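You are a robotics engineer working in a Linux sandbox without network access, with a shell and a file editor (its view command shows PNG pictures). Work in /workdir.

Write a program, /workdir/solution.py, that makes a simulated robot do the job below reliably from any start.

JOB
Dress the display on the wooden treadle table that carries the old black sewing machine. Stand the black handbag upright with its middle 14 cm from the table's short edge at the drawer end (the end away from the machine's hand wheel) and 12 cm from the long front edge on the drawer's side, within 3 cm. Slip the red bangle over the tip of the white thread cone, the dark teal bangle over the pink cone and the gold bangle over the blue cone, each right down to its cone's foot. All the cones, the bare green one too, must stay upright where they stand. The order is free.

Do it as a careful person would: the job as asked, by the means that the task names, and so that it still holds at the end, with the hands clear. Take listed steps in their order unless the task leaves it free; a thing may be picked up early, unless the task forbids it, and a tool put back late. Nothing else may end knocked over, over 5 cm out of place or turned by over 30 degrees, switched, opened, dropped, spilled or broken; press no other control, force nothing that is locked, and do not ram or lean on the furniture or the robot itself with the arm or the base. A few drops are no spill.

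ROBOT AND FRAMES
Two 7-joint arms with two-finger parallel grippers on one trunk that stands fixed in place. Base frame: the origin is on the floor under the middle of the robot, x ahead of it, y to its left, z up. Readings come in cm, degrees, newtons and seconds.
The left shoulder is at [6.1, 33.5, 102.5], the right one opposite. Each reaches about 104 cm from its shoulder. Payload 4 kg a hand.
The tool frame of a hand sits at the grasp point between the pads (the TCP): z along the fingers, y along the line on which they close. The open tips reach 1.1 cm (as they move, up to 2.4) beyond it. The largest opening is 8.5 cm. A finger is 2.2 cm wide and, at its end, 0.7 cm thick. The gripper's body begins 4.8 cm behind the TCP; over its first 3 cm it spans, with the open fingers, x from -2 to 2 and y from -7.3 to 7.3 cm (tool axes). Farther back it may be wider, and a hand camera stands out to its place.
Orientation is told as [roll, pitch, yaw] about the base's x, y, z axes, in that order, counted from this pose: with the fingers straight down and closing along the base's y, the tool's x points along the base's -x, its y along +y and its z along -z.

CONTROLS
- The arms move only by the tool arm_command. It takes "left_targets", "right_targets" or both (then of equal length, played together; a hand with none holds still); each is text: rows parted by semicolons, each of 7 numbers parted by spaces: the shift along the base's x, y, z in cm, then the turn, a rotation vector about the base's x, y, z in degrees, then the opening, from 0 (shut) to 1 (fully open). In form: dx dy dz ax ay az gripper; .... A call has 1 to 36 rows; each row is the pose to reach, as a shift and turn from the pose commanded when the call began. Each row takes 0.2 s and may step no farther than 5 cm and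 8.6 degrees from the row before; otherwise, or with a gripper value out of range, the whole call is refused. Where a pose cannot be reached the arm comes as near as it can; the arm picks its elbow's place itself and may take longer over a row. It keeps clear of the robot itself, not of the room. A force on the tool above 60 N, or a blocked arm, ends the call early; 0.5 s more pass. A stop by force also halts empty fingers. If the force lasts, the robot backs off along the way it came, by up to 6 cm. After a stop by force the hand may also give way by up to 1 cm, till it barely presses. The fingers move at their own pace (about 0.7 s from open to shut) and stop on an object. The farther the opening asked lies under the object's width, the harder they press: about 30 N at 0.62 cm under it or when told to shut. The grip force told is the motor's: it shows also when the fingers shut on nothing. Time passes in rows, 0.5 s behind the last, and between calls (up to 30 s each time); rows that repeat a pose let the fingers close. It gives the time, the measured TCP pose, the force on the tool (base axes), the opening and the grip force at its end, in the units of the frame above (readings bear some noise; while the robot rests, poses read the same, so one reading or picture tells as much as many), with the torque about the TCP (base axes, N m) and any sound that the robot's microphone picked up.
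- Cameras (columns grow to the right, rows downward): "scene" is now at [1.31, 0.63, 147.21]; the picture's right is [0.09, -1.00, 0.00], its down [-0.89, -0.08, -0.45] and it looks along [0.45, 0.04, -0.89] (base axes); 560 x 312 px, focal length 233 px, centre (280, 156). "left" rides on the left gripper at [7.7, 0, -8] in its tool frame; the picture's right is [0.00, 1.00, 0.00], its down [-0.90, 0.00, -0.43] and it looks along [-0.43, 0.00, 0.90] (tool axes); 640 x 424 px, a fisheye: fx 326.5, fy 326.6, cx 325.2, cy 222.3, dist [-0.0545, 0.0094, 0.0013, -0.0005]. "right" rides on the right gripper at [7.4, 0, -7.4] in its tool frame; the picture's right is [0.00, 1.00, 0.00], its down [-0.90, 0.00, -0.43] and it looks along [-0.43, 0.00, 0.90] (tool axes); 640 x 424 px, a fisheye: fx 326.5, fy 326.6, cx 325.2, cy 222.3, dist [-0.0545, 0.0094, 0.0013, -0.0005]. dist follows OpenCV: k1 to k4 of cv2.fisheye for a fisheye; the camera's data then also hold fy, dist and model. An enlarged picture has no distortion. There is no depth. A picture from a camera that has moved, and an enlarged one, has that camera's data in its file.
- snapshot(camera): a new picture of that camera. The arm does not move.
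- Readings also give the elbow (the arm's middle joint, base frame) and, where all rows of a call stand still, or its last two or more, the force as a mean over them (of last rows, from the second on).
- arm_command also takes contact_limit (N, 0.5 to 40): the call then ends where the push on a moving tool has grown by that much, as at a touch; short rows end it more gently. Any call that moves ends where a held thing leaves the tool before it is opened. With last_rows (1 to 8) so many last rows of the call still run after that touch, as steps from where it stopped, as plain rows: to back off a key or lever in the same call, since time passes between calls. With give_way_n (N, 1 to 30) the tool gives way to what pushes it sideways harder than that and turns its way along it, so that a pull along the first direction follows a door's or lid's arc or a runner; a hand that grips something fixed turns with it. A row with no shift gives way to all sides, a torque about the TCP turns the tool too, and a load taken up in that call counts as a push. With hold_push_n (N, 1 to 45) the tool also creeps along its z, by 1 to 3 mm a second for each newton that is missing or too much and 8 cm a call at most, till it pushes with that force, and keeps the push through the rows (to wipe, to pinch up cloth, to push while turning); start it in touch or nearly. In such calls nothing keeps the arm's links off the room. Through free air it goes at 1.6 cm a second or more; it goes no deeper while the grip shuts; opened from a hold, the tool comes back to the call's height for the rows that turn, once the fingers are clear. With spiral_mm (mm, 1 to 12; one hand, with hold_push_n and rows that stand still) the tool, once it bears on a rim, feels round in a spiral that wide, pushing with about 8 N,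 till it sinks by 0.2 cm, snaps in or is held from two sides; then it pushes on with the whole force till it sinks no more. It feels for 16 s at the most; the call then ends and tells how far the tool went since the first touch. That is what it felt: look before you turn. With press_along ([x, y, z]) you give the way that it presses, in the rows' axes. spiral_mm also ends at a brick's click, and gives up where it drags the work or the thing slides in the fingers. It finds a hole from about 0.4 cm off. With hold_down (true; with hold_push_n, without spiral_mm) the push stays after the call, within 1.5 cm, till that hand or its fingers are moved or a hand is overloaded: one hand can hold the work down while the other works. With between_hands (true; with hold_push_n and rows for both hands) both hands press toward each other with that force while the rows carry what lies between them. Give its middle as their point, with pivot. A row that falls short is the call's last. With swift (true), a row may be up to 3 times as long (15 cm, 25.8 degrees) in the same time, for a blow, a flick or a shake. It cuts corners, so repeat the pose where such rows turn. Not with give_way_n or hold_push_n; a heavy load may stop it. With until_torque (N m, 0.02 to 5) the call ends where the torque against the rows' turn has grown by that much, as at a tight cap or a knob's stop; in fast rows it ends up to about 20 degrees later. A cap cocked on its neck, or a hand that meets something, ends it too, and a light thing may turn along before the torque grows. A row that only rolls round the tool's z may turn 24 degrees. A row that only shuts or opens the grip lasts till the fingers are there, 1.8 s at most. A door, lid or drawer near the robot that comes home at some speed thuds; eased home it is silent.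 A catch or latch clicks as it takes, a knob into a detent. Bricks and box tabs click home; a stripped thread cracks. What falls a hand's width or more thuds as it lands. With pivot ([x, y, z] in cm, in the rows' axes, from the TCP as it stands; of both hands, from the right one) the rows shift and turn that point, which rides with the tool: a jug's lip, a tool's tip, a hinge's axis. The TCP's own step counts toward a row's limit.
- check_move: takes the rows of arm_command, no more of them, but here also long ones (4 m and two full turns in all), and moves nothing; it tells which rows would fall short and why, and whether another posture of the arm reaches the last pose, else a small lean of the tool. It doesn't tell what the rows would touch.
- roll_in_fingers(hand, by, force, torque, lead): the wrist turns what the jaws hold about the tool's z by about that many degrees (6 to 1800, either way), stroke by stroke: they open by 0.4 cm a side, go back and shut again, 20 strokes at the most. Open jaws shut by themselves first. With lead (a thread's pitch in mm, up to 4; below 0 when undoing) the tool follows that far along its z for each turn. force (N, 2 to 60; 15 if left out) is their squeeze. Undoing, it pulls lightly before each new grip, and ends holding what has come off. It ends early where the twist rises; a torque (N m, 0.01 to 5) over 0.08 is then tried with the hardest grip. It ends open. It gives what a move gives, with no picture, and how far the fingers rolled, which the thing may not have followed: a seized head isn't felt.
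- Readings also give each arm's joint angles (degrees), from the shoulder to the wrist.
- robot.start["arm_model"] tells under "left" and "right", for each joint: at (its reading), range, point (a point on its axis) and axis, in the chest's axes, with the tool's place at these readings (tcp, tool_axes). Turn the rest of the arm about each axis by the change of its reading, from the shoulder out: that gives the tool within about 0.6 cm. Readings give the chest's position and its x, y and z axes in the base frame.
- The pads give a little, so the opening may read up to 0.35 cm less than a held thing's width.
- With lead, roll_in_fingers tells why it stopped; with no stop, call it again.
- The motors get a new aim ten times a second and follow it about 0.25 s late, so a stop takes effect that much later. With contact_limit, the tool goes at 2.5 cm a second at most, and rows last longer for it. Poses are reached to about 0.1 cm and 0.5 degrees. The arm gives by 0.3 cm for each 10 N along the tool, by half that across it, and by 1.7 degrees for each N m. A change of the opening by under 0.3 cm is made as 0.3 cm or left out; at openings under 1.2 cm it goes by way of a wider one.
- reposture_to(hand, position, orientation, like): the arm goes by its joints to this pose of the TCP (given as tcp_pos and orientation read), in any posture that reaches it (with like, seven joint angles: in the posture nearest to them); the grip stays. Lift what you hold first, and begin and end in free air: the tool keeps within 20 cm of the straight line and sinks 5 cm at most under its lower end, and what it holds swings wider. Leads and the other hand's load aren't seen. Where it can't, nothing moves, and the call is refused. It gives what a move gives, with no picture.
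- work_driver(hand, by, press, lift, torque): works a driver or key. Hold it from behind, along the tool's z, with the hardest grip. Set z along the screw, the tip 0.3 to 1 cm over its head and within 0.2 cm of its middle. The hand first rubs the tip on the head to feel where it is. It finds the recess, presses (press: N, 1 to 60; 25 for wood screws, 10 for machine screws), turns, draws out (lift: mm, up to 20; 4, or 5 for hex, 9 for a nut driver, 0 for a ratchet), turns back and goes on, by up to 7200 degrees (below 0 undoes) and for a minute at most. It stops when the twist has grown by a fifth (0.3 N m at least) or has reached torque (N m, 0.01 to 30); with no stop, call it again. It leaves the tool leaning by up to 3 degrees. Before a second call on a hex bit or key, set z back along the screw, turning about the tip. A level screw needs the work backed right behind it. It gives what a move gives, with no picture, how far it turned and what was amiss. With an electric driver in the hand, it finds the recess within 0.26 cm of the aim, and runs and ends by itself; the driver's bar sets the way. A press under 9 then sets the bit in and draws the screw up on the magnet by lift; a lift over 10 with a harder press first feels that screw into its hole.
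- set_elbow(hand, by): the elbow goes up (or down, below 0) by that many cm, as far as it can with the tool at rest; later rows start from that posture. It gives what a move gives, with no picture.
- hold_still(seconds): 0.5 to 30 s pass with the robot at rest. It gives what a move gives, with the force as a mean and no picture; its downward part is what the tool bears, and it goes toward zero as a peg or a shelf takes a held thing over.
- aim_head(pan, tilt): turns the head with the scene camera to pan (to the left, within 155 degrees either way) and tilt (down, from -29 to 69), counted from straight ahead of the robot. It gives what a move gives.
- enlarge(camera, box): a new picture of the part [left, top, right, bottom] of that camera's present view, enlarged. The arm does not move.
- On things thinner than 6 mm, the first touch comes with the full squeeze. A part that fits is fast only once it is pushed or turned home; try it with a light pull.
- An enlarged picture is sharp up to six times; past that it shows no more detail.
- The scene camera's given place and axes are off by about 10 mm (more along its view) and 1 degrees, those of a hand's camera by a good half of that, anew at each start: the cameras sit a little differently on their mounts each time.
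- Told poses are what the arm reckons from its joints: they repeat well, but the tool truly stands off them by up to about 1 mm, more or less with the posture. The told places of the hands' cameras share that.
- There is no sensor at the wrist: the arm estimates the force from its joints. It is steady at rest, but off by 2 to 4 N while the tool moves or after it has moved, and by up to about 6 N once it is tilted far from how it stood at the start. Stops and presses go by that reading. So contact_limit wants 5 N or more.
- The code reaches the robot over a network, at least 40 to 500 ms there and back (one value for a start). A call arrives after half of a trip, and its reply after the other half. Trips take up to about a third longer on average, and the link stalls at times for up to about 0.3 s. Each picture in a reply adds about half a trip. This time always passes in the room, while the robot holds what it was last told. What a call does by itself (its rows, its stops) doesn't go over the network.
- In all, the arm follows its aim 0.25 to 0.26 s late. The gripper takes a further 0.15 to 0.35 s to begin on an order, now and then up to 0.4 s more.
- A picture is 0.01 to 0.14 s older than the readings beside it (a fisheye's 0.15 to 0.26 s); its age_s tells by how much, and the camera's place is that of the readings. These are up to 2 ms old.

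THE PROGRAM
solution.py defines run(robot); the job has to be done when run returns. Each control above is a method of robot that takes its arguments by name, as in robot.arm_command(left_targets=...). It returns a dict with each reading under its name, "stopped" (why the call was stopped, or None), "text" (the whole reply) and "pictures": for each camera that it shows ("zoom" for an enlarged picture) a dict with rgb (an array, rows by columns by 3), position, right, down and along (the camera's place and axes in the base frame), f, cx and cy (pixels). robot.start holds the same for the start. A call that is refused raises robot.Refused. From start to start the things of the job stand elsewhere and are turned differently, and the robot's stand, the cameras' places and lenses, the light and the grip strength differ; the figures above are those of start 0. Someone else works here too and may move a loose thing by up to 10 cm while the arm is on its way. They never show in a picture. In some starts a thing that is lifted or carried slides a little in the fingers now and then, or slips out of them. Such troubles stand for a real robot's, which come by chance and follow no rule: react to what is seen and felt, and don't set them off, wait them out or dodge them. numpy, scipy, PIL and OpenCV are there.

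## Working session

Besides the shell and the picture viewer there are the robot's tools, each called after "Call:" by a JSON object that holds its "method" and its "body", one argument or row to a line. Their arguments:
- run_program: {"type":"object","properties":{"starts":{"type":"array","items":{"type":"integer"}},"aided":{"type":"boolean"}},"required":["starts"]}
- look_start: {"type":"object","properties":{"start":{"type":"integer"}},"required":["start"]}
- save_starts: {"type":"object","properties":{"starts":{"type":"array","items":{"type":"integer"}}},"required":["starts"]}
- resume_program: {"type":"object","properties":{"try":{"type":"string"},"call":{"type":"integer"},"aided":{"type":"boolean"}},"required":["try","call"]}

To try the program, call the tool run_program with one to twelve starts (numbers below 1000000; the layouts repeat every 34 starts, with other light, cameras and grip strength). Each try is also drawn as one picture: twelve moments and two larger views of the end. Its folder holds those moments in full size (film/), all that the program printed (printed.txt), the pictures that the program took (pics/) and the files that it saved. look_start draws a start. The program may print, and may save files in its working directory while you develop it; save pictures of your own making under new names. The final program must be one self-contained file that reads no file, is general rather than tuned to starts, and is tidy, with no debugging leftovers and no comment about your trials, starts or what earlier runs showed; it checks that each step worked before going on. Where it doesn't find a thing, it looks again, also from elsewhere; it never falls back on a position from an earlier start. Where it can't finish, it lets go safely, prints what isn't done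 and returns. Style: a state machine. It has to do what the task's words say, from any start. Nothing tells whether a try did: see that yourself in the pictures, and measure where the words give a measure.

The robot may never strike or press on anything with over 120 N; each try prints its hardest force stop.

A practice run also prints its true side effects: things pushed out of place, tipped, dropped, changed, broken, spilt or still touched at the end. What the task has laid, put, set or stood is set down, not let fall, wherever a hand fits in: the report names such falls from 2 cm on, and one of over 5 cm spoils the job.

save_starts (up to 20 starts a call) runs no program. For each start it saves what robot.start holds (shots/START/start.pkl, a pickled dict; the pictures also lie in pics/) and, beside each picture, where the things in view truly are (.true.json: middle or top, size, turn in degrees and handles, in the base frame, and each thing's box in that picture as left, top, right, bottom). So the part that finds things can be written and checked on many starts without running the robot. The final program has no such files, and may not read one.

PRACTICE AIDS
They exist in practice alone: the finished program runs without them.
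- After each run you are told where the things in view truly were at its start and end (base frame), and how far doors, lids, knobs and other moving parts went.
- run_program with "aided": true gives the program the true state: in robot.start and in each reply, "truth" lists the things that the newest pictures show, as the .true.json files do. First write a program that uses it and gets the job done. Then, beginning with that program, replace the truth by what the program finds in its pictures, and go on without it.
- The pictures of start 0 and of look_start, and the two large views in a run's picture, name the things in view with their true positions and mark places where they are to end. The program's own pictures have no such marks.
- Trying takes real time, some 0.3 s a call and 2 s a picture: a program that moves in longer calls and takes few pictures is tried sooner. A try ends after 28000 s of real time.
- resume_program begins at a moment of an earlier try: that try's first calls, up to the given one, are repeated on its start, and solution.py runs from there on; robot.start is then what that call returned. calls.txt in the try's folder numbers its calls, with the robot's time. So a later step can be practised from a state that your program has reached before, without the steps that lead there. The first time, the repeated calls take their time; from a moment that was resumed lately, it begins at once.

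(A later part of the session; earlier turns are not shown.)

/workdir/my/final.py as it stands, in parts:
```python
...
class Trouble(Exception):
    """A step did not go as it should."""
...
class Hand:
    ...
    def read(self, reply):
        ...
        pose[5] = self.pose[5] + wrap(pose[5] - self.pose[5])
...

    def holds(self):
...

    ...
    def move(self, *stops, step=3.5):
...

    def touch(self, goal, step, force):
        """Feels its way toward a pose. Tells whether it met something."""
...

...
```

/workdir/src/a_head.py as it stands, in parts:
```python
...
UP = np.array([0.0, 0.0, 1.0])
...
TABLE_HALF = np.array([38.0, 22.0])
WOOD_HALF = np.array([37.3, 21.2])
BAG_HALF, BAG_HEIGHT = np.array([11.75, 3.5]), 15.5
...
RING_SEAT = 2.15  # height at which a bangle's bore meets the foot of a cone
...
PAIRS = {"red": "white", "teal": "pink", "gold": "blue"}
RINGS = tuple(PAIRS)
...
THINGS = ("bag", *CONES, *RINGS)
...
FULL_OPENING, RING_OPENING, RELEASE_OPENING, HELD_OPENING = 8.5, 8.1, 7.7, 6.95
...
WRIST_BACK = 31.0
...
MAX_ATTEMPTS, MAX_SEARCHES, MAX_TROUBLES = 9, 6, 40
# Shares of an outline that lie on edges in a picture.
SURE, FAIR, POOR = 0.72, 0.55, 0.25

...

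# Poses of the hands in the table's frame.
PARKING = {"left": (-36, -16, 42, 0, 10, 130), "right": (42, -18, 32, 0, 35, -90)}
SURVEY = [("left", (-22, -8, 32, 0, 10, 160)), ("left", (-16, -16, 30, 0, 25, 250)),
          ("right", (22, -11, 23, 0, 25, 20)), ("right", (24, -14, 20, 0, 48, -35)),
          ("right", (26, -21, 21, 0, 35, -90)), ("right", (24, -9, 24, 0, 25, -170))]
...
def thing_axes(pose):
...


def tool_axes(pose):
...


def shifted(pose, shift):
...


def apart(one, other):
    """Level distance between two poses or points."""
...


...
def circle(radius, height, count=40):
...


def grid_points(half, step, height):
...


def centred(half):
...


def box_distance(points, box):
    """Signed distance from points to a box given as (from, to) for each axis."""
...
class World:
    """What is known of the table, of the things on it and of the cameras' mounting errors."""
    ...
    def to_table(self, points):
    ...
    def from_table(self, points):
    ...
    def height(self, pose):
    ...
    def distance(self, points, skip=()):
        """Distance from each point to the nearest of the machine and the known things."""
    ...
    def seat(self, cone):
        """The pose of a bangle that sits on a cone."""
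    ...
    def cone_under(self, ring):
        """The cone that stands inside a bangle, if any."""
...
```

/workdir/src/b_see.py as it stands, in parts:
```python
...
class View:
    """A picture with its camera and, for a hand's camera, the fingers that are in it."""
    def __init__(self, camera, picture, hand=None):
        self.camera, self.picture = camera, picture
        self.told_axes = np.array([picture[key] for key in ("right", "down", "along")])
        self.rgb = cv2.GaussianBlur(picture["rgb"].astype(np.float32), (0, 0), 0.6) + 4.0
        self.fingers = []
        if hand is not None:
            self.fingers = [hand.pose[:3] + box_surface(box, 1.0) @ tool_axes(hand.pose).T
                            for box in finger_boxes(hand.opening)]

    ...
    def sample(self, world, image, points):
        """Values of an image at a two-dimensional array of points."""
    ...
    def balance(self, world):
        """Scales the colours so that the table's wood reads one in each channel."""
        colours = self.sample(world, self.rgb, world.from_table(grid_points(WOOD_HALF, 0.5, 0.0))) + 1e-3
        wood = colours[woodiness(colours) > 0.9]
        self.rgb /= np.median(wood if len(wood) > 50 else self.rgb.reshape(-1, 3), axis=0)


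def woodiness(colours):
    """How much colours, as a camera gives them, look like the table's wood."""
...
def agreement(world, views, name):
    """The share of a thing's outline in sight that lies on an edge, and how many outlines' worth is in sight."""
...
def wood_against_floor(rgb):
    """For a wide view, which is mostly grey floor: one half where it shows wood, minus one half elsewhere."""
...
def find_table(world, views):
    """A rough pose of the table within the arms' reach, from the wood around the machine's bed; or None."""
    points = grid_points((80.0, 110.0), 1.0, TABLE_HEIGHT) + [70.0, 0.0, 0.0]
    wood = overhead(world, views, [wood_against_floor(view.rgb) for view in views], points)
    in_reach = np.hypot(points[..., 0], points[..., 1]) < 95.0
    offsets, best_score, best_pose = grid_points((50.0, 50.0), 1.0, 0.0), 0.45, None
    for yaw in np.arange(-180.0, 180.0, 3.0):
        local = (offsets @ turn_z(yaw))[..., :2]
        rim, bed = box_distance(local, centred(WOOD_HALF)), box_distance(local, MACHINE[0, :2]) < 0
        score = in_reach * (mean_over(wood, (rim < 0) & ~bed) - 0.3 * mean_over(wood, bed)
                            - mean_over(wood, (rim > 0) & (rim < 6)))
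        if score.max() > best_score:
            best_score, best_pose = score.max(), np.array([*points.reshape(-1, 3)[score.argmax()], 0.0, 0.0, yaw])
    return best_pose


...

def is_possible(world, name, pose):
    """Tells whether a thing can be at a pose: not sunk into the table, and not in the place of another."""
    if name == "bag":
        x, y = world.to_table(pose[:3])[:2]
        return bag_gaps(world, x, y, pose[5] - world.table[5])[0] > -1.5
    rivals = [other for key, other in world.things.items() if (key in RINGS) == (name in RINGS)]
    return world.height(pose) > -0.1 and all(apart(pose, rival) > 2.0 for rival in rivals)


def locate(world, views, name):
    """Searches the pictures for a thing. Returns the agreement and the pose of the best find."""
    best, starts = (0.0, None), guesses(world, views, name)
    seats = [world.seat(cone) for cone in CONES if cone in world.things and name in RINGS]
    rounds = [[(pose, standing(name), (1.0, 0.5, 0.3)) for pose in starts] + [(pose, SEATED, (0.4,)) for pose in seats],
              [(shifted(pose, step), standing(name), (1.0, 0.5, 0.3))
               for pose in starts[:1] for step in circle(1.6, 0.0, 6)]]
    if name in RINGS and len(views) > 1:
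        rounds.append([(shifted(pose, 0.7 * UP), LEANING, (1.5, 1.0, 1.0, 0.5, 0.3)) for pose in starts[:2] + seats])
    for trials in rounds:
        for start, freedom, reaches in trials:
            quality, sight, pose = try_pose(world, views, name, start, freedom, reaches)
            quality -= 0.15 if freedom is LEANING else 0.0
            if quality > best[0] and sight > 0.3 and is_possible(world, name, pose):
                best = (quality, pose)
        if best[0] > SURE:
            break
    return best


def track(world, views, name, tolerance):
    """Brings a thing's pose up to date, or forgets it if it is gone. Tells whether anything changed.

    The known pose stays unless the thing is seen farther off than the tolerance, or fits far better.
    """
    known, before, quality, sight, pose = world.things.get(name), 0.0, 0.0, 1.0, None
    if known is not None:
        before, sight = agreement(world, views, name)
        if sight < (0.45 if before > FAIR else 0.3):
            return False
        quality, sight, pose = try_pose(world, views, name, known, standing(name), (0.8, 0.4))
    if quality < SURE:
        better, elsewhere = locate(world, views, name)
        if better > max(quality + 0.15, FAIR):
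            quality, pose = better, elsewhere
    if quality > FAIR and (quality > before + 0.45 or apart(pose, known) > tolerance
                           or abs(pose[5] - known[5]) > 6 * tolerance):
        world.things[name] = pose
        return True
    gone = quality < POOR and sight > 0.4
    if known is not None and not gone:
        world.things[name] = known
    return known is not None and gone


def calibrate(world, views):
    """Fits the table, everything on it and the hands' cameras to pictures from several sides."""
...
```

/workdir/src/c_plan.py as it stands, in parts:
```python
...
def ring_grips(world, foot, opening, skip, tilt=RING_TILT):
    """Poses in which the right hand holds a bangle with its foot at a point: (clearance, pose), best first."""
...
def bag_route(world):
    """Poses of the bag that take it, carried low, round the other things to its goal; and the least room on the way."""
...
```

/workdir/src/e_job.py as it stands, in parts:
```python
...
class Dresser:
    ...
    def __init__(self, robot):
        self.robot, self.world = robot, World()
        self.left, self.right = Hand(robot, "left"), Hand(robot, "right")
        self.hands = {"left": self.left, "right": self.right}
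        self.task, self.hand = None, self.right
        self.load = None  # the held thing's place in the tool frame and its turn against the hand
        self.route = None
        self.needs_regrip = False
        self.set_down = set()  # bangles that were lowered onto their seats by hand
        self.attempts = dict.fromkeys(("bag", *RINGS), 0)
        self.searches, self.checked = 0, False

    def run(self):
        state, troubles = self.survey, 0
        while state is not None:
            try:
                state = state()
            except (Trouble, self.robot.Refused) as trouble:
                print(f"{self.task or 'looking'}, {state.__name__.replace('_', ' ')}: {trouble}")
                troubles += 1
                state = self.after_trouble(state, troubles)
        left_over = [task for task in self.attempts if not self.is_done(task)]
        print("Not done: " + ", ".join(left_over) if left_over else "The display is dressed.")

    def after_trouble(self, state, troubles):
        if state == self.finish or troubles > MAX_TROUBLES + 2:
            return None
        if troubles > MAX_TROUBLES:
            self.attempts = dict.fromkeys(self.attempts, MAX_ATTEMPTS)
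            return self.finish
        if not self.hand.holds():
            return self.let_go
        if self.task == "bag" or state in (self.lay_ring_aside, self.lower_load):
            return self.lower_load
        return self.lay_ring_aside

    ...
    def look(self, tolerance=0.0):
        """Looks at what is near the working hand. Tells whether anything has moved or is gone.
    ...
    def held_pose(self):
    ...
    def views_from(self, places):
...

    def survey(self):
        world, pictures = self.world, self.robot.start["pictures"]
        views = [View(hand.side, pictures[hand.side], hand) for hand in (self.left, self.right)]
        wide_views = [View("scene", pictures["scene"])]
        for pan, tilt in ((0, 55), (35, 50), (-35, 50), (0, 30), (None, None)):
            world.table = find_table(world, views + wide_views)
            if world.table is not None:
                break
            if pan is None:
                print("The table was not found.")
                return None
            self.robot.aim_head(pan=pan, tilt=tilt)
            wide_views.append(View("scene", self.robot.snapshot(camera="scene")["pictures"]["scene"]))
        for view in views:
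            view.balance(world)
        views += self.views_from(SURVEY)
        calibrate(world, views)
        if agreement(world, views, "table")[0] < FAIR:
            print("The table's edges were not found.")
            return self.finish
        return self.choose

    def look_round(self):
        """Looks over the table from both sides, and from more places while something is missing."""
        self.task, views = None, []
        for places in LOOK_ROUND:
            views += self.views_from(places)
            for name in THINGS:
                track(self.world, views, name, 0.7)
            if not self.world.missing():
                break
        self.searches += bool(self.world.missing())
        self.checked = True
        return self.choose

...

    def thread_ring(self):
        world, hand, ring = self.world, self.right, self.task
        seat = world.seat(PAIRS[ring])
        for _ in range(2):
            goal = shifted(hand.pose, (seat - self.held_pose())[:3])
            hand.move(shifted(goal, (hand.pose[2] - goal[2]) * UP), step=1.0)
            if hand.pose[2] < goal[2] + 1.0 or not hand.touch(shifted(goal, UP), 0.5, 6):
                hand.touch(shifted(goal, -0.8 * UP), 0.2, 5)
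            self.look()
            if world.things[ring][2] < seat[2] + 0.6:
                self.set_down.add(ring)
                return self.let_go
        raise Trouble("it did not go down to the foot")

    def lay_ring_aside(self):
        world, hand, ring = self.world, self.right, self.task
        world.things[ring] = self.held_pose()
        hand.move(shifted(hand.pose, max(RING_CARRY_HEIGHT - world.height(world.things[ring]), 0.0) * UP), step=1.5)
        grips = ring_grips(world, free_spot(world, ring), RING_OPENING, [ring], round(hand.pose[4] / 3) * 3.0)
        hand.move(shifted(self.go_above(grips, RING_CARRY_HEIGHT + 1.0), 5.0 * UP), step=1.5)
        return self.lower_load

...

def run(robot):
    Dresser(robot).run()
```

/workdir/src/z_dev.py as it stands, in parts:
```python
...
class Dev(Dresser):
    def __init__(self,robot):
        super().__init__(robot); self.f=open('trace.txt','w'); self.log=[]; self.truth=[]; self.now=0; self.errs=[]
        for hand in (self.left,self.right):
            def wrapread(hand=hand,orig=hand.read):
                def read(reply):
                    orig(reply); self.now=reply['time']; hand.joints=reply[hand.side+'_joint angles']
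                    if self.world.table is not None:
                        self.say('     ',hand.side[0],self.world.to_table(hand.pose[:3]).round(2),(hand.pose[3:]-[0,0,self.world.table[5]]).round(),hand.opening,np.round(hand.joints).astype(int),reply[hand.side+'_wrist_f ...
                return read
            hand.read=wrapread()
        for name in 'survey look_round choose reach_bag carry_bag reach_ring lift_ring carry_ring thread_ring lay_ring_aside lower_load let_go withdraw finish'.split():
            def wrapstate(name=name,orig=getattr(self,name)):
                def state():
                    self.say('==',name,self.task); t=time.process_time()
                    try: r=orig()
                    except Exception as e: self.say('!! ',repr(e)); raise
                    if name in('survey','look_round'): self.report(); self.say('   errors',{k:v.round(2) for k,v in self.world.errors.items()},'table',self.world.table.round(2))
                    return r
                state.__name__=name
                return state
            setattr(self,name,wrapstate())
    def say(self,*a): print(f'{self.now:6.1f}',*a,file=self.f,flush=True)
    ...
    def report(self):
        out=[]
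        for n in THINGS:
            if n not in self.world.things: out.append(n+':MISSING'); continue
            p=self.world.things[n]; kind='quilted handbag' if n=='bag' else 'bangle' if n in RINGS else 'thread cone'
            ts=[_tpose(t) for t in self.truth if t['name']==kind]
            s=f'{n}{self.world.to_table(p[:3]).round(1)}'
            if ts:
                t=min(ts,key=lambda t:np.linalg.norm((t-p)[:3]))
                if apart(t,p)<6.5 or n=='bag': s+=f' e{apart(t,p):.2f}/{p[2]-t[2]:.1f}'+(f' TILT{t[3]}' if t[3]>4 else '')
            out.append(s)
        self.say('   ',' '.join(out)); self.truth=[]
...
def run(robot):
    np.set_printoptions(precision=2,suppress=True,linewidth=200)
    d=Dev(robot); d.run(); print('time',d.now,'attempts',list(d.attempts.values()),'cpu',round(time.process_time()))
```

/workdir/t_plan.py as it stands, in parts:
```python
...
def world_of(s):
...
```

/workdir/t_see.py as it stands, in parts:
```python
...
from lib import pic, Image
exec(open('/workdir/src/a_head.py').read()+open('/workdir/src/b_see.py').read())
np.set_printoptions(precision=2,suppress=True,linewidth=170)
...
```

```bash
cd /workdir && python3 - <<'E'
p='src/b_see.py'; s=open(p).read()
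s=s.replace('''        self.rgb = cv2.GaussianBlur(picture["rgb"].astype(np.float32), (0, 0), 0.6) + 4.0
''','''        self.raw = cv2.GaussianBlur(picture["rgb"].astype(np.float32), (0, 0), 0.6) + 4.0
        self.rgb = self.raw
''')
s=s.replace('''        colours = self.sample(world, self.rgb, world.from_table(grid_points(WOOD_HALF, 0.5, 0.0))) + 1e-3
        wood = colours[woodiness(colours) > 0.9]
        self.rgb /= np.median(wood if len(wood) > 50 else self.rgb.reshape(-1, 3), axis=0)
''','''        colours = self.sample(world, self.raw, world.from_table(grid_points(WOOD_HALF, 0.5, 0.0))) + 1e-3
        wood = colours[woodiness(colours) > 0.9]
        self.rgb = self.raw / np.median(wood if len(wood) > 50 else self.raw.reshape(-1, 3), axis=0)
''')
s=s.replace("[wood_against_floor(view.rgb) for view in views]","[wood_against_floor(view.raw) for view in views]")
s=s.replace('''        if better > max(quality + 0.15, FAIR):
            quality, pose = better, elsewhere
    if quality > FAIR and (quality > before + 0.45 or apart(pose, known) > tolerance
                           or abs(pose[5] - known[5]) > 6 * tolerance):
''','''        if better > max(quality + 0.15, LIKELY):
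            quality, pose = better, elsewhere
    if quality > FAIR and (known is None or quality > before + 0.45
                           or max(apart(pose, known), abs(pose[5] - known[5]) / 6) > tolerance):
''')
open(p,'w').write(s)
p='src/a_head.py'; s=open(p).read()
s=s.replace("SURE, FAIR, POOR = 0.72, 0.55, 0.25","SURE, LIKELY, FAIR, POOR = 0.72, 0.6, 0.55, 0.25")
s=s.replace('''# Poses of the hands in the table's frame.
''','''# Where to look from: the head's pan and tilt, and poses of the hands in the table's frame.
HEAD_AIMS = [(0, 55), (35, 50), (-35, 50), (0, 30)]
''')
open(p,'w').write(s)
p='src/e_job.py'; s=open(p).read()
old=s[s.index('    def survey(self):'):s.index('    def look_round(self):')]
new='''    def glance(self):
        """Finds the table roughly in the wide pictures."""
        self.world = World()
        self.world.table = find_table(self.world, self.first_views + self.head_views)
        return self.turn_head if self.world.table is None else self.survey

    def turn_head(self):
        if len(self.head_views) > len(HEAD_AIMS):
            print("The table was not found.")
            return None
        pan, tilt = HEAD_AIMS[len(self.head_views) - 1]
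        self.robot.aim_head(pan=pan, tilt=tilt)
        self.head_views.append(View("scene", self.robot.snapshot(camera="scene")["pictures"]["scene"]))
        return self.glance

    def survey(self):
        """Measures the table and the things on it with both hands' cameras."""
        for view in self.first_views:
            view.balance(self.world)
        views = self.first_views + self.views_from(SURVEY)
        calibrate(self.world, views)
        return self.choose if agreement(self.world, views, "table")[0] > FAIR else self.turn_head

'''
s=s.replace(old,new)
s=s.replace('''        self.task, self.hand = None, self.right
        self.load''','''        pictures = robot.start["pictures"]
        self.first_views = [View(side, pictures[side], hand) for side, hand in self.hands.items()]
        self.head_views = [View("scene", pictures["scene"])]
        self.task, self.hand = None, self.right
        self.load''')
s=s.replace("state, troubles = self.survey, 0","state, troubles = self.glance, 0")
s=s.replace('''        if state == self.finish or troubles > MAX_TROUBLES + 2:
            return None''','''        if state in (self.turn_head, self.finish) or troubles > MAX_TROUBLES + 2:
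            return None''')
old=s[s.index('    def thread_ring(self):'):s.index('    def lay_ring_aside(self):')]
new='''    def thread_ring(self):
        world, hand, ring, cone = self.world, self.right, self.task, PAIRS[self.task]
        for _ in range(2):
            goal = shifted(hand.pose, (world.seat(cone) - self.held_pose())[:3])
            hand.move(shifted(goal, (hand.pose[2] - goal[2]) * UP), step=1.0)
            if hand.pose[2] < goal[2] + 1.0 or not hand.touch(shifted(goal, UP), 0.5, 6):
                hand.touch(shifted(goal, -0.8 * UP), 0.2, 5)
            self.look()
            if world.cone_under(ring) != cone:
                raise Trouble("the cone is not inside it")
            if world.height(world.things[ring]) < RING_SEAT + 0.6:
                self.set_down.add(ring)
                return self.let_go
        raise Trouble("it did not go down to the foot")

'''
s=s.replace(old,new)
open(p,'w').write(s)

p='src/z_dev.py'; s=open(p).read()
s=s.replace("for name in 'survey look_round","for name in 'glance turn_head survey look_round")
s=s.replace("self.say('==',name,self.task); t=","self.state=name; self.say('==',name,self.task); t=")
s=s.replace("if name in('survey','look_round'): self.report(); self.say('   errors',{k:v.round(2) for k,v in self.world.errors.items()},'table',self.world.table.round(2))",
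            "if name in('survey','look_round'): self.report()\n                    if name=='survey': self.say('   errors',{k:v.round(2) for k,v in self.world.errors.items() if k!='scene'},'table',self.world.table.round(2))")
s=s.replace("s=f'{n}{self.world.to_table(p[:3]).round(1)}'","s=f'{n}{self.world.to_table(p[:3]).round(1)}'+(f' lean{np.hypot(*p[3:5]):.0f}' if np.hypot(*p[3:5])>1 else '')")
s=s.replace('''def run(robot):
    np.set_printoptions(precision=2,suppress=True,linewidth=200)
    d=Dev(robot); d.run();''','''class Faulty:
    """Opens the right hand on purpose at random moments while it carries a bangle."""
    def __init__(self,robot,count):
        self.r=robot; self.count=count; self.rng=np.random.default_rng(int(robot.start['pictures']['left']['rgb'].sum())%100000); self.phase=self.pick()
    def pick(self): return self.rng.choice(['lift_ring','carry_ring','carry_ring','carry_ring','thread_ring'])
    def __getattr__(self,k): return getattr(self.r,k)
    def arm_command(self,**kw):
        d=self.dev; rows=kw.get('right_targets','').split(';')
        if self.count and 'right_targets' in kw and d.load is not None and d.state==self.phase and d.right.holds() and (len(rows)>6 or d.state=='thread_ring') and not d.needs_regrip:
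            k=int(self.rng.integers(0,max(len(rows)-4,1))); self.count-=1; self.phase=self.pick()
            rows=rows[:k]+[' '.join(r.split()[:6]+['1']) for r in rows[k:k+4]]
            d.say('   FAULT at row',k); kw=dict(right_targets=';'.join(rows+rows[-1:]))
        return self.r.arm_command(**kw)
def run(robot):
    np.set_printoptions(precision=2,suppress=True,linewidth=200)
    if FAULTS: robot=Faulty(robot,FAULTS)
    d=Dev(robot)
    if FAULTS: robot.dev=d
    d.run();''')
open(p,'w').write(s)
E
cat > build.sh <<'E'
#!/bin/sh
cd /workdir; cat src/a_head.py src/b_see.py src/c_plan.py src/d_hand.py src/e_job.py > my/final.py
if [ "$1" = dev ]; then (cat my/final.py; echo "FAULTS=${2:-0}"; cat src/z_dev.py) > solution.py; else cp my/final.py solution.py; fi
python3 -c "import ast;ast.parse(open('solution.py').read())"; wc -l solution.py
E
sed -i 's/(?: e\\S+)?(?: TILT/(?: lean\\S+)?(?: e\\S+)?(?: TILT/' tr.py; ./build.sh dev 4
```

```text
1142 solution.py
```

Call:
{"method": "run_program", "body": {
  "starts": [2,3,4,5],
  "aided": true
}}

```text
start 2: the program ran to its end; ended at 257 s after 161 calls; force stops 0; side effects: bangle tipped; picture: runs/016_start2/film.png
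truly, at the start (base frame, cm): quilted handbag middle [47.6, 3.9, 83.7], turned -68.0 degrees; treadle table top top [60.5, 3.5, 76.0], turned -70.0 degrees; bangle middle [49.9, -15.5, 76.9], turned -90.0 degrees; thread cone middle [60.5, -9.5, 81.7], turned -90.0 degrees; bangle middle [53.2, -24.4, 76.9], turned -90.0 degrees; thread cone middle [63.3, -20.2, 81.7], turned -90.0 degrees; bangle middle [56.4, -33.4, 76.9], turned -90.0 degrees; thread cone middle [66.7, -29.3, 81.7], turned 91.0 degrees; thread cone middle [49.9, 22.0, 81.7], turned 132.0 degrees; old sewing machine hand wheel middle [78.9, -13.4, 89.2], turned to -0.0 degrees (shut 0.0, open 360.0)
truly, at the end (base frame, cm): quilted handbag middle [41.7, 23.0, 83.7], turned -98.0 degrees; treadle table top top [60.5, 3.5, 76.0], turned -70.0 degrees; bangle middle [60.6, -9.5, 79.0], turned -75.0 degrees; thread cone middle [60.6, -9.5, 81.7], turned -90.0 degrees; bangle middle [63.4, -20.3, 79.0], turned -45.0 degrees; thread cone middle [63.3, -20.3, 81.7], turned -90.0 degrees; bangle middle [66.8, -29.4, 79.2], turned -50.0 degrees; thread cone middle [66.8, -29.4, 81.7], turned 91.0 degrees; thread cone middle [49.9, 22.0, 81.7], turned 132.0 degrees; old sewing machine hand wheel middle [78.9, -13.4, 89.2], turned to -0.0 degrees (shut 0.0, open 360.0)
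truly, parts that move: old sewing machine hand wheel turns from 0 (shut) to 360 (open) degrees: -0 at the start, -0 to -0 on the way, -0 at the end; treadle table drawer slides from 0 (shut) to 225 (open) mm: 0 at the start, 0 to 0 on the way, 0 at the end; treadle table flywheel turns from 0 (shut) to 360 (open) degrees: -0 at the start, -0 to -0 on the way, -0 at the end
teal, carry ring: it slipped out of the fingers
teal, thread ring: it slipped out of the fingers
red, carry ring: it slipped out of the fingers
red, carry ring: it slipped out of the fingers
The display is dressed.
time 257.0 attempts [1, 3, 4, 1] cpu 31

start 3: the program ran to its end; ended at 488 s after 218 calls; force stops 0; side effects: bangle tipped; bangle on the floor; picture: runs/016_start3/film.png
truly, at the start (base frame, cm): quilted handbag middle [51.2, 15.2, 83.7], turned -68.0 degrees; treadle table top top [65.5, 13.5, 76.0], turned -70.0 degrees; bangle middle [53.5, -4.2, 76.9], turned -90.0 degrees; thread cone middle [64.1, 1.8, 81.7], turned -90.0 degrees; bangle middle [56.7, -13.1, 76.9], turned -90.0 degrees; thread cone middle [66.9, -8.9, 81.7], turned -90.0 degrees; bangle middle [60.9, -22.9, 76.9], turned 98.0 degrees; thread cone middle [71.6, -18.9, 81.7], turned -90.0 degrees; thread cone middle [61.1, 36.2, 81.7], turned 109.0 degrees
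truly, at the end (base frame, cm): quilted handbag middle [47.8, 32.6, 83.7], turned -68.0 degrees; treadle table top top [65.5, 13.5, 76.0], turned -70.0 degrees; bangle middle [64.0, 1.9, 79.0], turned -90.0 degrees; thread cone middle [64.0, 1.8, 81.7], turned -90.0 degrees; thread cone middle [66.9, -8.9, 81.7], turned -90.0 degrees; bangle middle [71.5, -18.9, 79.1], turned 108.0 degrees; thread cone middle [71.5, -18.9, 81.7], turned -90.0 degrees; thread cone middle [61.1, 36.2, 81.7], turned 109.0 degrees; old sewing machine hand wheel middle [83.9, -3.4, 89.2], turned to -0.0 degrees (shut 0.0, open 360.0)
truly, parts that move: treadle table drawer slides from 0 (shut) to 225 (open) mm: 0 at the start, 0 to 0 on the way, 0 at the end; old sewing machine hand wheel turns from 0 (shut) to 360 (open) degrees: -0 at the start, -0 to -0 on the way, -0 at the end; treadle table flywheel turns from 0 (shut) to 360 (open) degrees: -0 at the start, -0 to -0 on the way, -0 at the end
teal, carry ring: it slipped out of the fingers
right hand, on its way: the arm fell short
red, carry ring: it slipped out of the fingers
right hand, on its way: the arm fell short
red, carry ring: it slipped out of the fingers
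right hand, on its way: the arm fell short
red, carry ring: it slipped out of the fingers
right hand, on its way: the arm fell short
right hand, on its way: the arm fell short
teal, reach ring: there is no room for the hand
teal, reach ring: there is no room for the hand
teal, reach ring: there is no room for the hand
teal, reach ring: there is no room for the hand
teal, reach ring: there is no room for the hand
teal, reach ring: there is no room for the hand
teal, reach ring: there is no room for the hand
teal, reach ring: there is no room for the hand
Not done: teal
time 488.0 attempts [1, 4, 9, 1] cpu 79

start 4: the program ran to its end; ended at 269 s after 161 calls; force stops 0; side effects: none; picture: runs/016_start4/film.png
truly, at the start (base frame, cm): quilted handbag middle [43.3, 16.6, 83.7], turned -68.0 degrees; treadle table top top [55.5, 13.5, 76.0], turned -70.0 degrees; bangle middle [44.8, -3.7, 76.9], turned -6.0 degrees; thread cone middle [55.5, 0.2, 81.7], turned -90.0 degrees; bangle middle [48.2, -14.7, 76.9], turned -90.0 degrees; thread cone middle [59.9, -8.6, 81.7], turned -164.0 degrees; bangle middle [51.4, -23.7, 76.9], turned -90.0 degrees; thread cone middle [63.0, -20.5, 81.7], turned -90.0 degrees; thread cone middle [47.1, 36.2, 81.7], turned -174.0 degrees; old sewing machine hand wheel middle [73.9, -3.4, 89.2], turned to -0.0 degrees (shut 0.0, open 360.0)
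truly, at the end (base frame, cm): quilted handbag middle [37.8, 32.6, 83.7], turned -68.0 degrees; treadle table top top [55.5, 13.5, 76.0], turned -70.0 degrees; bangle middle [55.5, 0.3, 79.2], turned -9.0 degrees; thread cone middle [55.5, 0.3, 81.7], turned -90.0 degrees; bangle middle [59.9, -8.5, 79.1], turned -40.0 degrees; thread cone middle [59.9, -8.5, 81.7], turned -164.0 degrees; bangle middle [63.0, -20.5, 79.2], turned -115.0 degrees; thread cone middle [63.0, -20.5, 81.7], turned -90.0 degrees; thread cone middle [47.1, 36.2, 81.7], turned -174.0 degrees; old sewing machine hand wheel middle [73.9, -3.4, 89.2], turned to -0.0 degrees (shut 0.0, open 360.0)
truly, parts that move: old sewing machine hand wheel turns from 0 (shut) to 360 (open) degrees: -0 at the start, -0 to -0 on the way, -0 at the end; treadle table drawer slides from 0 (shut) to 225 (open) mm: 0 at the start, 0 to 0 on the way, 0 at the end; treadle table flywheel turns from 0 (shut) to 360 (open) degrees: -0 at the start, -0 to -0 on the way, -0 at the end
teal, lift ring: it slipped out of the fingers
teal, carry ring: it slipped out of the fingers
teal, carry ring: it slipped out of the fingers
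red, lift ring: it slipped out of the fingers
red, carry ring: it slipped out of the fingers
The display is dressed.
time 269.4 attempts [1, 3, 4, 1] cpu 31

start 5: the program ran to its end; ended at 245 s after 143 calls; force stops 0; side effects: bangle tipped; picture: runs/016_start5/film.png
truly, at the start (base frame, cm): quilted handbag middle [48.3, 13.5, 83.7], turned -68.0 degrees; treadle table top top [60.5, 13.5, 76.0], turned -70.0 degrees; bangle middle [49.9, -5.6, 76.9], turned -90.0 degrees; thread cone middle [60.5, 0.4, 81.7], turned -90.0 degrees; bangle middle [53.2, -14.5, 76.9], turned -90.0 degrees; thread cone middle [63.4, -8.7, 81.7], turned -15.0 degrees; bangle middle [56.4, -23.5, 76.9], turned -90.0 degrees; thread cone middle [66.2, -19.7, 81.7], turned -122.0 degrees; thread cone middle [55.0, 44.8, 81.7], turned -85.0 degrees
truly, at the end (base frame, cm): quilted handbag middle [42.8, 32.5, 83.7], turned -68.0 degrees; treadle table top top [60.5, 13.5, 76.0], turned -70.0 degrees; bangle middle [60.4, 0.5, 79.1], turned 4.0 degrees; thread cone middle [60.4, 0.5, 81.7], turned -90.0 degrees; bangle middle [63.4, -8.7, 79.1], turned -148.0 degrees; thread cone middle [63.4, -8.7, 81.7], turned -15.0 degrees; bangle middle [66.2, -19.7, 79.1], turned -95.0 degrees; thread cone middle [66.2, -19.7, 81.7], turned -122.0 degrees; thread cone middle [55.0, 44.8, 81.7], turned -85.0 degrees; old sewing machine hand wheel middle [78.9, -3.4, 89.2], turned to -0.0 degrees (shut 0.0, open 360.0)
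truly, parts that move: treadle table drawer slides from 0 (shut) to 225 (open) mm: 0 at the start, 0 to 0 on the way, 0 at the end; old sewing machine hand wheel turns from 0 (shut) to 360 (open) degrees: -0 at the start, -0 to -0 on the way, -0 at the end; treadle table flywheel turns from 0 (shut) to 360 (open) degrees: -0 at the start, -0 to -0 on the way, -0 at the end
teal, thread ring: it slipped out of the fingers
red, carry ring: it slipped out of the fingers
red, lift ring: it slipped out of the fingers
red, carry ring: it slipped out of the fingers
The display is dressed.
time 244.5 attempts [1, 4, 2, 1] cpu 28
```

```bash
cd /workdir && python3 tr.py runs/016_start3 x | grep -v "picture\|^ *-> $" | sed -n '14,200p' | cut -c1-200 | grep -v "== let_go\|== withdraw\|== choose" | head -90
```

```text
 80.5 == reach_ring teal
        -> teal[ 22. -17.2 0. ] e0.10/-0.0
 90.5 == lift_ring teal
        -> teal[ 21.9 -17.2 13.5] e0.15/-0.1
 96.2 == carry_ring teal
 96.2 FAULT at row 6
 100.8 !! Trouble('it slipped out of the fingers')
        -> teal:MISSING
 104.9 CHANGED
 104.9 == look_round teal
 116.0 r [ 24.37 -16.78 21.82] [ 0. 31. -44.] 7.7 [ -23 90 -133 94 -90 -102 175] [1.2, -0.7, 2.1] ['row 8 (row 8: joint 7 at its end (1 is at the shoulder); short by 1.0 cm and 10.0 degrees)']
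 142.5 == reach_ring red
 153.7 == lift_ring red
        -> red[ 12.6 -17.1 13.5]
 159.4 == carry_ring red
 159.4 FAULT at row 6
 163.8 !! Trouble('it slipped out of the fingers')
        -> red:MISSING
 167.8 CHANGED
 167.8 == look_round red
 179.7 r [ 24.37 -16.87 21.73] [ -0. 31. -44.] 7.73 [ -20 93 -138 94 -86 -108 176] [-0.1, -1.0, 1.4] ['row 8 (row 8: joint 7 at its end (1 is at the shoulder); short by 1.0 cm and 9.0 degrees)']
        -> red[ 14.8 -16.6 -0. ]
 207.1 == reach_ring red
        -> red[ 14.8 -16.7 -0. ]
 218.2 == lift_ring red
        -> red[ 14.9 -16.6 13.4]
 224.1 == carry_ring red
 224.1 FAULT at row 3
 227.8 !! Trouble('it slipped out of the fingers')
        -> red[11.4 -7.7 0. ]
 232.0 == look_round red
 244.3 r [ 24.44 -16.88 21.74] [ -0. 31. -45.] 7.73 [ -20 94 -139 94 -86 -108 175] [-1.0, -0.3, 1.7] ['row 8 (row 8: joint 7 at its end (1 is at the shoulder); short by 1.0 cm and 9.0 degrees)']
        -> red[ 14.5 -17.8 -0. ]
 271.8 == reach_ring red
 282.5 == lift_ring red
        -> red[ 14.5 -17.7 13.5]
 288.3 == carry_ring red
 288.3 FAULT at row 1
 291.8 !! Trouble('it slipped out of the fingers')
        -> red:MISSING
 295.9 CHANGED
 295.9 == look_round red
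 307.6 r [ 24.43 -16.81 21.75] [ -0. 31. -45.] 7.73 [ -24 90 -131 94 -91 -100 176] [1.4, -0.5, 2.8] ['row 8 (row 8: joint 7 at its end (1 is at the shoulder); short by 1.0 cm and 10.0 degrees)']
        -> red[ 13.3 -15. -0. ]
 335.1 == reach_ring gold
        -> gold[ 32.6 -16.5 -0. ]
 346.1 == lift_ring gold
        -> gold[ 32.6 -16.5 13.5]
 352.1 == carry_ring gold
        -> gold[32.5 -5.1 13.6]
 356.4 == thread_ring gold
 367.1 r [32.59 -5.73 4.32] [ 0. 48. -80.] 6.88 [-35 78 -71 104 -50 -37 113] [1.2, -1.1, 3.9] STOP9 the force on the tool changed by
        -> gold[32.5 -5.2 1.9]
        -> gold[32.3 -5.2 2.2]
 373.4 == look_round gold
 384.3 r [ 24.32 -16.84 21.76] [ -0. 31. -44.] 7.77 [ -23 91 -133 94 -90 -102 175] [-2.5, 1.2, 3.1] ['row 8 (row 8: joint 7 at its end (1 is at the shoulder); short by 0.9 cm and 10.0 degrees)']
 411.0 == reach_ring red
        -> red[ 13.3 -15.1 -0. ]
 422.0 == lift_ring red
        -> red[ 13.3 -15. 13.5]
 427.9 == carry_ring red
        -> red[10.4 -5.2 13.6]
 432.0 == thread_ring red
 442.9 r [10.4 -5.63 4.29] [ -0. 48. -100.] 6.88 [ 6 73 -64 101 -51 -72 68] [1.0, -0.9, 3.9] STOP9 the force on the tool changed by
        -> red[10.5 -5.2 2. ]
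        -> red[10.3 -5.3 2.2]
 448.6 == look_round red
        -> teal[-14.3 -9. 0.6] lean7
 460.0 == reach_ring teal
 460.0 !! Trouble('there is no room for the hand')
 461.6 == reach_ring teal
 461.6 !! Trouble('there is no room for the hand')
 463.9 == reach_ring teal
 463.9 !! Trouble('there is no room for the hand')
 466.1 == reach_ring teal
 466.1 !! Trouble('there is no room for the hand')
 468.5 == reach_ring teal
 468.5 !! Trouble('there is no room for the hand')
 470.7 == reach_ring teal
 470.7 !! Trouble('there is no room for the hand')
 473.4 == reach_ring teal
 473.4 !! Trouble('there is no room for the hand')
 475.6 == reach_ring teal
 475.6 !! Trouble('there is no room for the hand')
 477.9 == look_round teal
 481.7 == finish None
```

```bash
cd /workdir && for s in 2 4 5; do echo START $s; python3 tr.py runs/016_start$s x | grep -v "picture\|^ *-> $" | cut -c1-170 | grep -v "== let_go\|== withdraw\|== choose\|CHANGED" | grep -A6 "FAULT" | grep -v "== \(lift\|carry\|thread\|reach\)\|!!\|^--"; done
```

```text
START 2
 95.4 FAULT at row 0
        -> teal[ 23.5 -14. -0. ] e0.05/-0.0
        -> teal[ 23.6 -14. 13.5] e0.01/-0.1
 115.3 FAULT at row 0
        -> teal[23.2 -5.4 2.2] e0.13/0.1
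        -> red[ 9.5 -13.7 -0. ] e0.06/-0.0
        -> red[ 9.5 -13.7 13.5] e0.03/-0.1
 133.0 FAULT at row 3
        -> red:MISSING
 139.1 == look_round red
        -> red[ 8.9 -15.4 -0. ] e0.13/-0.0 TILT180.0
        -> red[ 9. -15.5 -0. ] e0.08/-0.0 TILT180.0
 160.2 FAULT at row 0
        -> red[ 9.3 -14.1 -0. ]
        -> red[ 9.4 -14.2 0. ]
        -> red[ 9.4 -14.2 13.4] e0.03/-0.2 TILT180.0
START 4
 103.9 FAULT at row 4
        -> teal[ 23.6 -10.6 -0. ] e0.21/-0.0
        -> teal[ 23.6 -10.5 -0. ] e0.17/-0.0
        -> teal[ 23.7 -10.5 -0. ] e0.15/-0.0
 123.2 FAULT at row 0
        -> teal:MISSING
 128.7 == look_round teal
        -> teal[ 23.1 -10.2 -0. ] e0.13/-0.0
        -> red[ 12.4 -15.9 0. ] e0.15/-0.0
 148.4 FAULT at row 7
        -> red[ 10.6 -16.1 -0. ] e0.14/-0.0
        -> red[ 10.7 -16.1 -0. ] e0.17/-0.0
        -> red[ 10.6 -16.1 -0. ] e0.19/-0.0
 166.8 FAULT at row 1
        -> red[ 12.1 -12.7 -0. ] e0.19/-0.0
        -> red[ 12.2 -12.7 0. ] e0.17/-0.0
        -> red[ 12.2 -12.7 13.4] e0.04/-0.2
START 5
 90.4 FAULT at row 0
        -> teal[21.7 -4.8 2.2] e0.13/-0.0
 112.0 r [21.81 -5.21 4.3 ] [ 0. 48. -85.] 6.96 [ 43 50 30 119 -152 39 142] [-3.4, -0.2, -0.5] STOP9 the force on the tool changed by
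 130.1 FAULT at row 3
        -> red[ 14.8 -11.4 -0. ] e0.13/-0.0
        -> red[ 14.8 -11.3 0. ] e0.18/-0.0
 146.5 FAULT at row 1
        -> red[ 15. -11.1 0. ] e0.10/-0.0
        -> red[ 15. -11. 13.4] e0.14/-0.1
 164.8 FAULT at row 2
        -> red[ 16.2 -12.3 0. ]
        -> gold[ 33.2 -16.3 13.4]
```

```bash
cd /workdir && python3 - <<'E'
p='src/b_see.py'; s=open(p).read()
old=s[s.index('def is_possible('):s.index('def locate(')]
new='''def is_possible(world, name, pose):
    """Tells whether a thing can be at a pose: not sunk into the table or into another thing."""
    if name == "bag":
        core = grid_points(BAG_HALF - 1.0, 1.25, 1.0).reshape(-1, 3)
    else:
        core = circle(3.3 if name in RINGS else 2.5, 0.9, 16)
    taken = any(np.linalg.norm((pose - other)[:3]) < 1.5 for other in world.things.values())
    return (not taken and world.height(pose) > -0.1
            and world.distance(pose[:3] + core @ thing_axes(pose).T).min() > -0.5)


'''
s=s.replace(old,new)
s=s.replace("sight > 0.3 and is_possible","sight > 0.25 + 0.1 * len(views) and is_possible")
open(p,'w').write(s)
E
./build.sh dev; cat > t_move.py <<'E'
import sys
from t_plan import *
rng=np.random.default_rng(int(sys.argv[1]))
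from collections import Counter
C=Counter()
def best(w,foot,op,skip,tilts):
    for t in tilts:
        g=ring_grips(w,foot,op,skip,t)
        if g: return t,max(x for x,_ in g)
    return None,0
for s in range(int(sys.argv[1]),34,2):
    for n in ('red','teal','gold','white','pink','blue','green','bag')*2:
        w=world_of(s)
        for p in w.things.values(): p[2]=76
        p0=w.things.pop(n)
        for _ in range(200):
            a=rng.uniform(0,6.283); p=shifted(p0,rng.uniform(4,10)*np.array([np.cos(a),np.sin(a),0]))
            core=grid_points(BAG_HALF,.5,.9).reshape(-1,3) if n=='bag' else circle(3.5 if n in RINGS else 3.2,.5)
            P=p[:3]+core@thing_axes(p).T
            inside=any(apart(p,o)<4 for o in w.things.values())
            if not inside and w.distance(P).min()>.4 and box_distance(w.to_table(P)[:,:2],centred(TABLE_HALF)).max()<0: break
        else: continue
        w.things[n]=p; C[n,'all']+=1; note=[]
        route,gap=bag_route(w)
        if gap<.3: note.append(f'bag blocked {gap:.1f}')
        else: w.things['bag']=route[-1]
        todo=list(RINGS)
        for _ in range(3):
            for r in list(todo):
                t,g=best(w,w.things[r][:3],RING_OPENING,[r],(48.,30.,15.,0.)); t2,g2=best(w,w.seat(PAIRS[r])[:3],RELEASE_OPENING,[r,PAIRS[r]],(48.,))
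                if t is not None and t2 is not None:
                    if t!=48: C[n,'regrip']+=1
                    todo.remove(r); w.things[r]=w.seat(PAIRS[r])
        for r in todo:
            t,g=best(w,w.things[r][:3],RING_OPENING,[r],(48.,30.,15.,0.)); note.append(r+(' no pick' if t is None else ' no seat'))
        if note: C[n,'bad']+=1; print(s,n,w.to_table(p0[:3])[:2].round(1),'->',w.to_table(p[:3])[:2].round(1),note,flush=True)
print({n:[C[n,k] for k in('all','regrip','bad')] for n in THINGS})
E
(OMP_NUM_THREADS=1 timeout 560 python3 t_move.py 0 > my/f0.txt & OMP_NUM_THREADS=1 timeout 560 python3 t_move.py 1 > my/f1.txt; wait); cat my/f0.txt my/f1.txt | cut -c1-150 | head -70
```

```text
1144 solution.py
2 green [-21.   -3.6] -> [-23.7 -12.1] ['bag blocked -3.0', 'red no seat']
4 blue [34.5 -4.6] -> [29.1 -5.5] ['teal no seat']
4 blue [34.5 -4.6] -> [30.4 -8.7] ['teal no seat']
6 blue [32.4 -5.6] -> [ 27.1 -12.6] ['teal no seat']
6 green [-30.6 -16. ] -> [-22.2 -14.5] ['bag blocked -0.2']
6 white [ 9.7 -4.2] -> [ 15.5 -10. ] ['teal no seat']
10 pink [22. -5.] -> [26.2 -0.8] ['teal no seat']
10 blue [33. -4.] -> [31.1 -8.3] ['teal no seat']
12 blue [34.4 -4.5] -> [28.6  0.1] ['gold no seat']
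14 blue [31.7 -4. ] -> [28.9 -9.7] ['teal no seat']
14 green [-27.5 -16.5] -> [-26.7  -9.8] ['bag blocked -2.5', 'red no seat']
14 pink [21.9 -4.6] -> [26.9 -9.1] ['gold no seat']
14 green [-27.5 -16.5] -> [-24.2  -8.4] ['bag blocked -3.5', 'red no seat']
18 blue [33.9 -3.8] -> [29.6 -5.7] ['teal no seat']
18 blue [33.9 -3.8] -> [29.4 -6.8] ['teal no seat']
20 blue [33.4 -3. ] -> [30.8 -7.4] ['teal no seat']
20 blue [33.4 -3. ] -> [30.6 -7.6] ['teal no seat']
22 blue [33.  -5.6] -> [26.9 -9.7] ['teal no seat']
22 white [11. -4.] -> [17.3 -9.4] ['teal no seat']
24 blue [33.7 -6. ] -> [27.5 -0.7] ['gold no seat']
24 green [-26.   -0.1] -> [-24.4  -4.7] ['bag blocked 0.2', 'red no seat']
30 blue [33.6 -2.4] -> [27.8 -6.5] ['teal no seat']
30 white [11.5 -2.5] -> [17.4 -7. ] ['teal no seat']
{'bag': [34, 0, 0], 'white': [34, 0, 3], 'pink': [34, 0, 2], 'blue': [34, 0, 13], 'green': [34, 0, 5], 'red': [34, 0, 0], 'teal': [34, 1, 0], 'gold': 
1 pink [21.4 -7.8] -> [ 15.2 -11.1] ['red no seat']
1 green [-31.9 -11.1] -> [-25.9 -10.5] ['bag blocked -3.0', 'red no seat']
5 blue [33.1 -6. ] -> [31.  -9.4] ['teal no seat']
9 white [12.6 -3.9] -> [13.8 -7.9] ['teal no seat']
9 blue [32.4 -6.2] -> [ 28.8 -10. ] ['teal no seat']
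9 pink [23.3 -4.7] -> [27.1 -1.5] ['teal no seat']
13 blue [33.4 -3.4] -> [29.4 -2.9] ['teal no seat']
13 pink [22.2 -3.2] -> [27.  -0.7] ['teal no seat']
13 blue [33.4 -3.4] -> [29.2 -2.7] ['teal no seat']
13 green [-32.8 -14.7] -> [-23.8 -11.6] ['bag blocked -3.5']
17 blue [32.3 -6. ] -> [27.9 -9.9] ['teal no seat']
19 pink [22.  -7.9] -> [29.  -0.9] ['teal no seat']
21 white [12.6 -4.6] -> [13.5 -8.6] ['teal no seat']
21 blue [32.6 -5.4] -> [28.1 -9.9] ['teal no seat']
21 pink [22.8 -4.4] -> [26.6 -1.1] ['teal no seat']
23 green [-31.7 -11.4] -> [-27.3 -11.2] ['bag blocked -1.6', 'red no seat']
25 white [ 8.6 -3.6] -> [14.  -6.2] ['teal no seat']
27 white [10.1 -3.7] -> [13.9 -6.4] ['teal no seat']
31 white [11. -4.] -> [14.9 -6.8] ['teal no seat']
33 blue [33.6 -2.5] -> [29.2 -5.9] ['teal no seat']
33 blue [33.6 -2.5] -> [32.  -6.5] ['teal no seat']
{'bag': [34, 0, 0], 'white': [34, 0, 5], 'pink': [34, 0, 5], 'blue': [34, 0, 8], 'green': [34, 0, 3], 'red': [34, 0, 0], 'teal': [32, 0, 0], 'gold': [
```

```bash
cd /workdir && python3 - <<'E'
p='src/z_dev.py'; s=open(p).read()
s=s.replace("""                    if self.world.table is not None:
""","""                    if self.world.table is not None:
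                        wr=hand.pose[:3]-WRIST_BACK*tool_axes(hand.pose)[:,2]; el=np.array(reply[hand.side+'_elbow']); P=np.linspace(wr,el,12)
                        top=box_distance(self.world.to_table(P),np.array([(-38,38),(-22,22),(-76,0.)])); self.arm=min(self.arm,float(np.minimum(top,self.world.distance(P)).min()))
""")
s=s.replace("self.errs=[]","self.errs=[]; self.arm=99")
s=s.replace("'cpu',round(time.process_time()))","'cpu',round(time.process_time()),'forearm',round(d.arm,1))")
s=s.replace("""        d=self.dev; rows=""","""        d=self.dev
        if self.bag and 'left_targets' in kw and d.load is not None and d.state=='carry_bag' and kw['left_targets'].count(';')>9:
            rows=kw['left_targets'].split(';'); k=int(self.rng.integers(2,len(rows)-4)); self.bag-=1; d.say('   FAULT at row',k)
            rows=rows[:k]+[' '.join(r.split()[:6]+['1']) for r in rows[k:k+3]]
            return self.r.arm_command(left_targets=';'.join(rows+rows[-1:]))
        rows=""")
s=s.replace("self.count=count;","self.count=count; self.bag=1;")
open(p,'w').write(s)
E
./build.sh dev 0
```

```text
1151 solution.py
```

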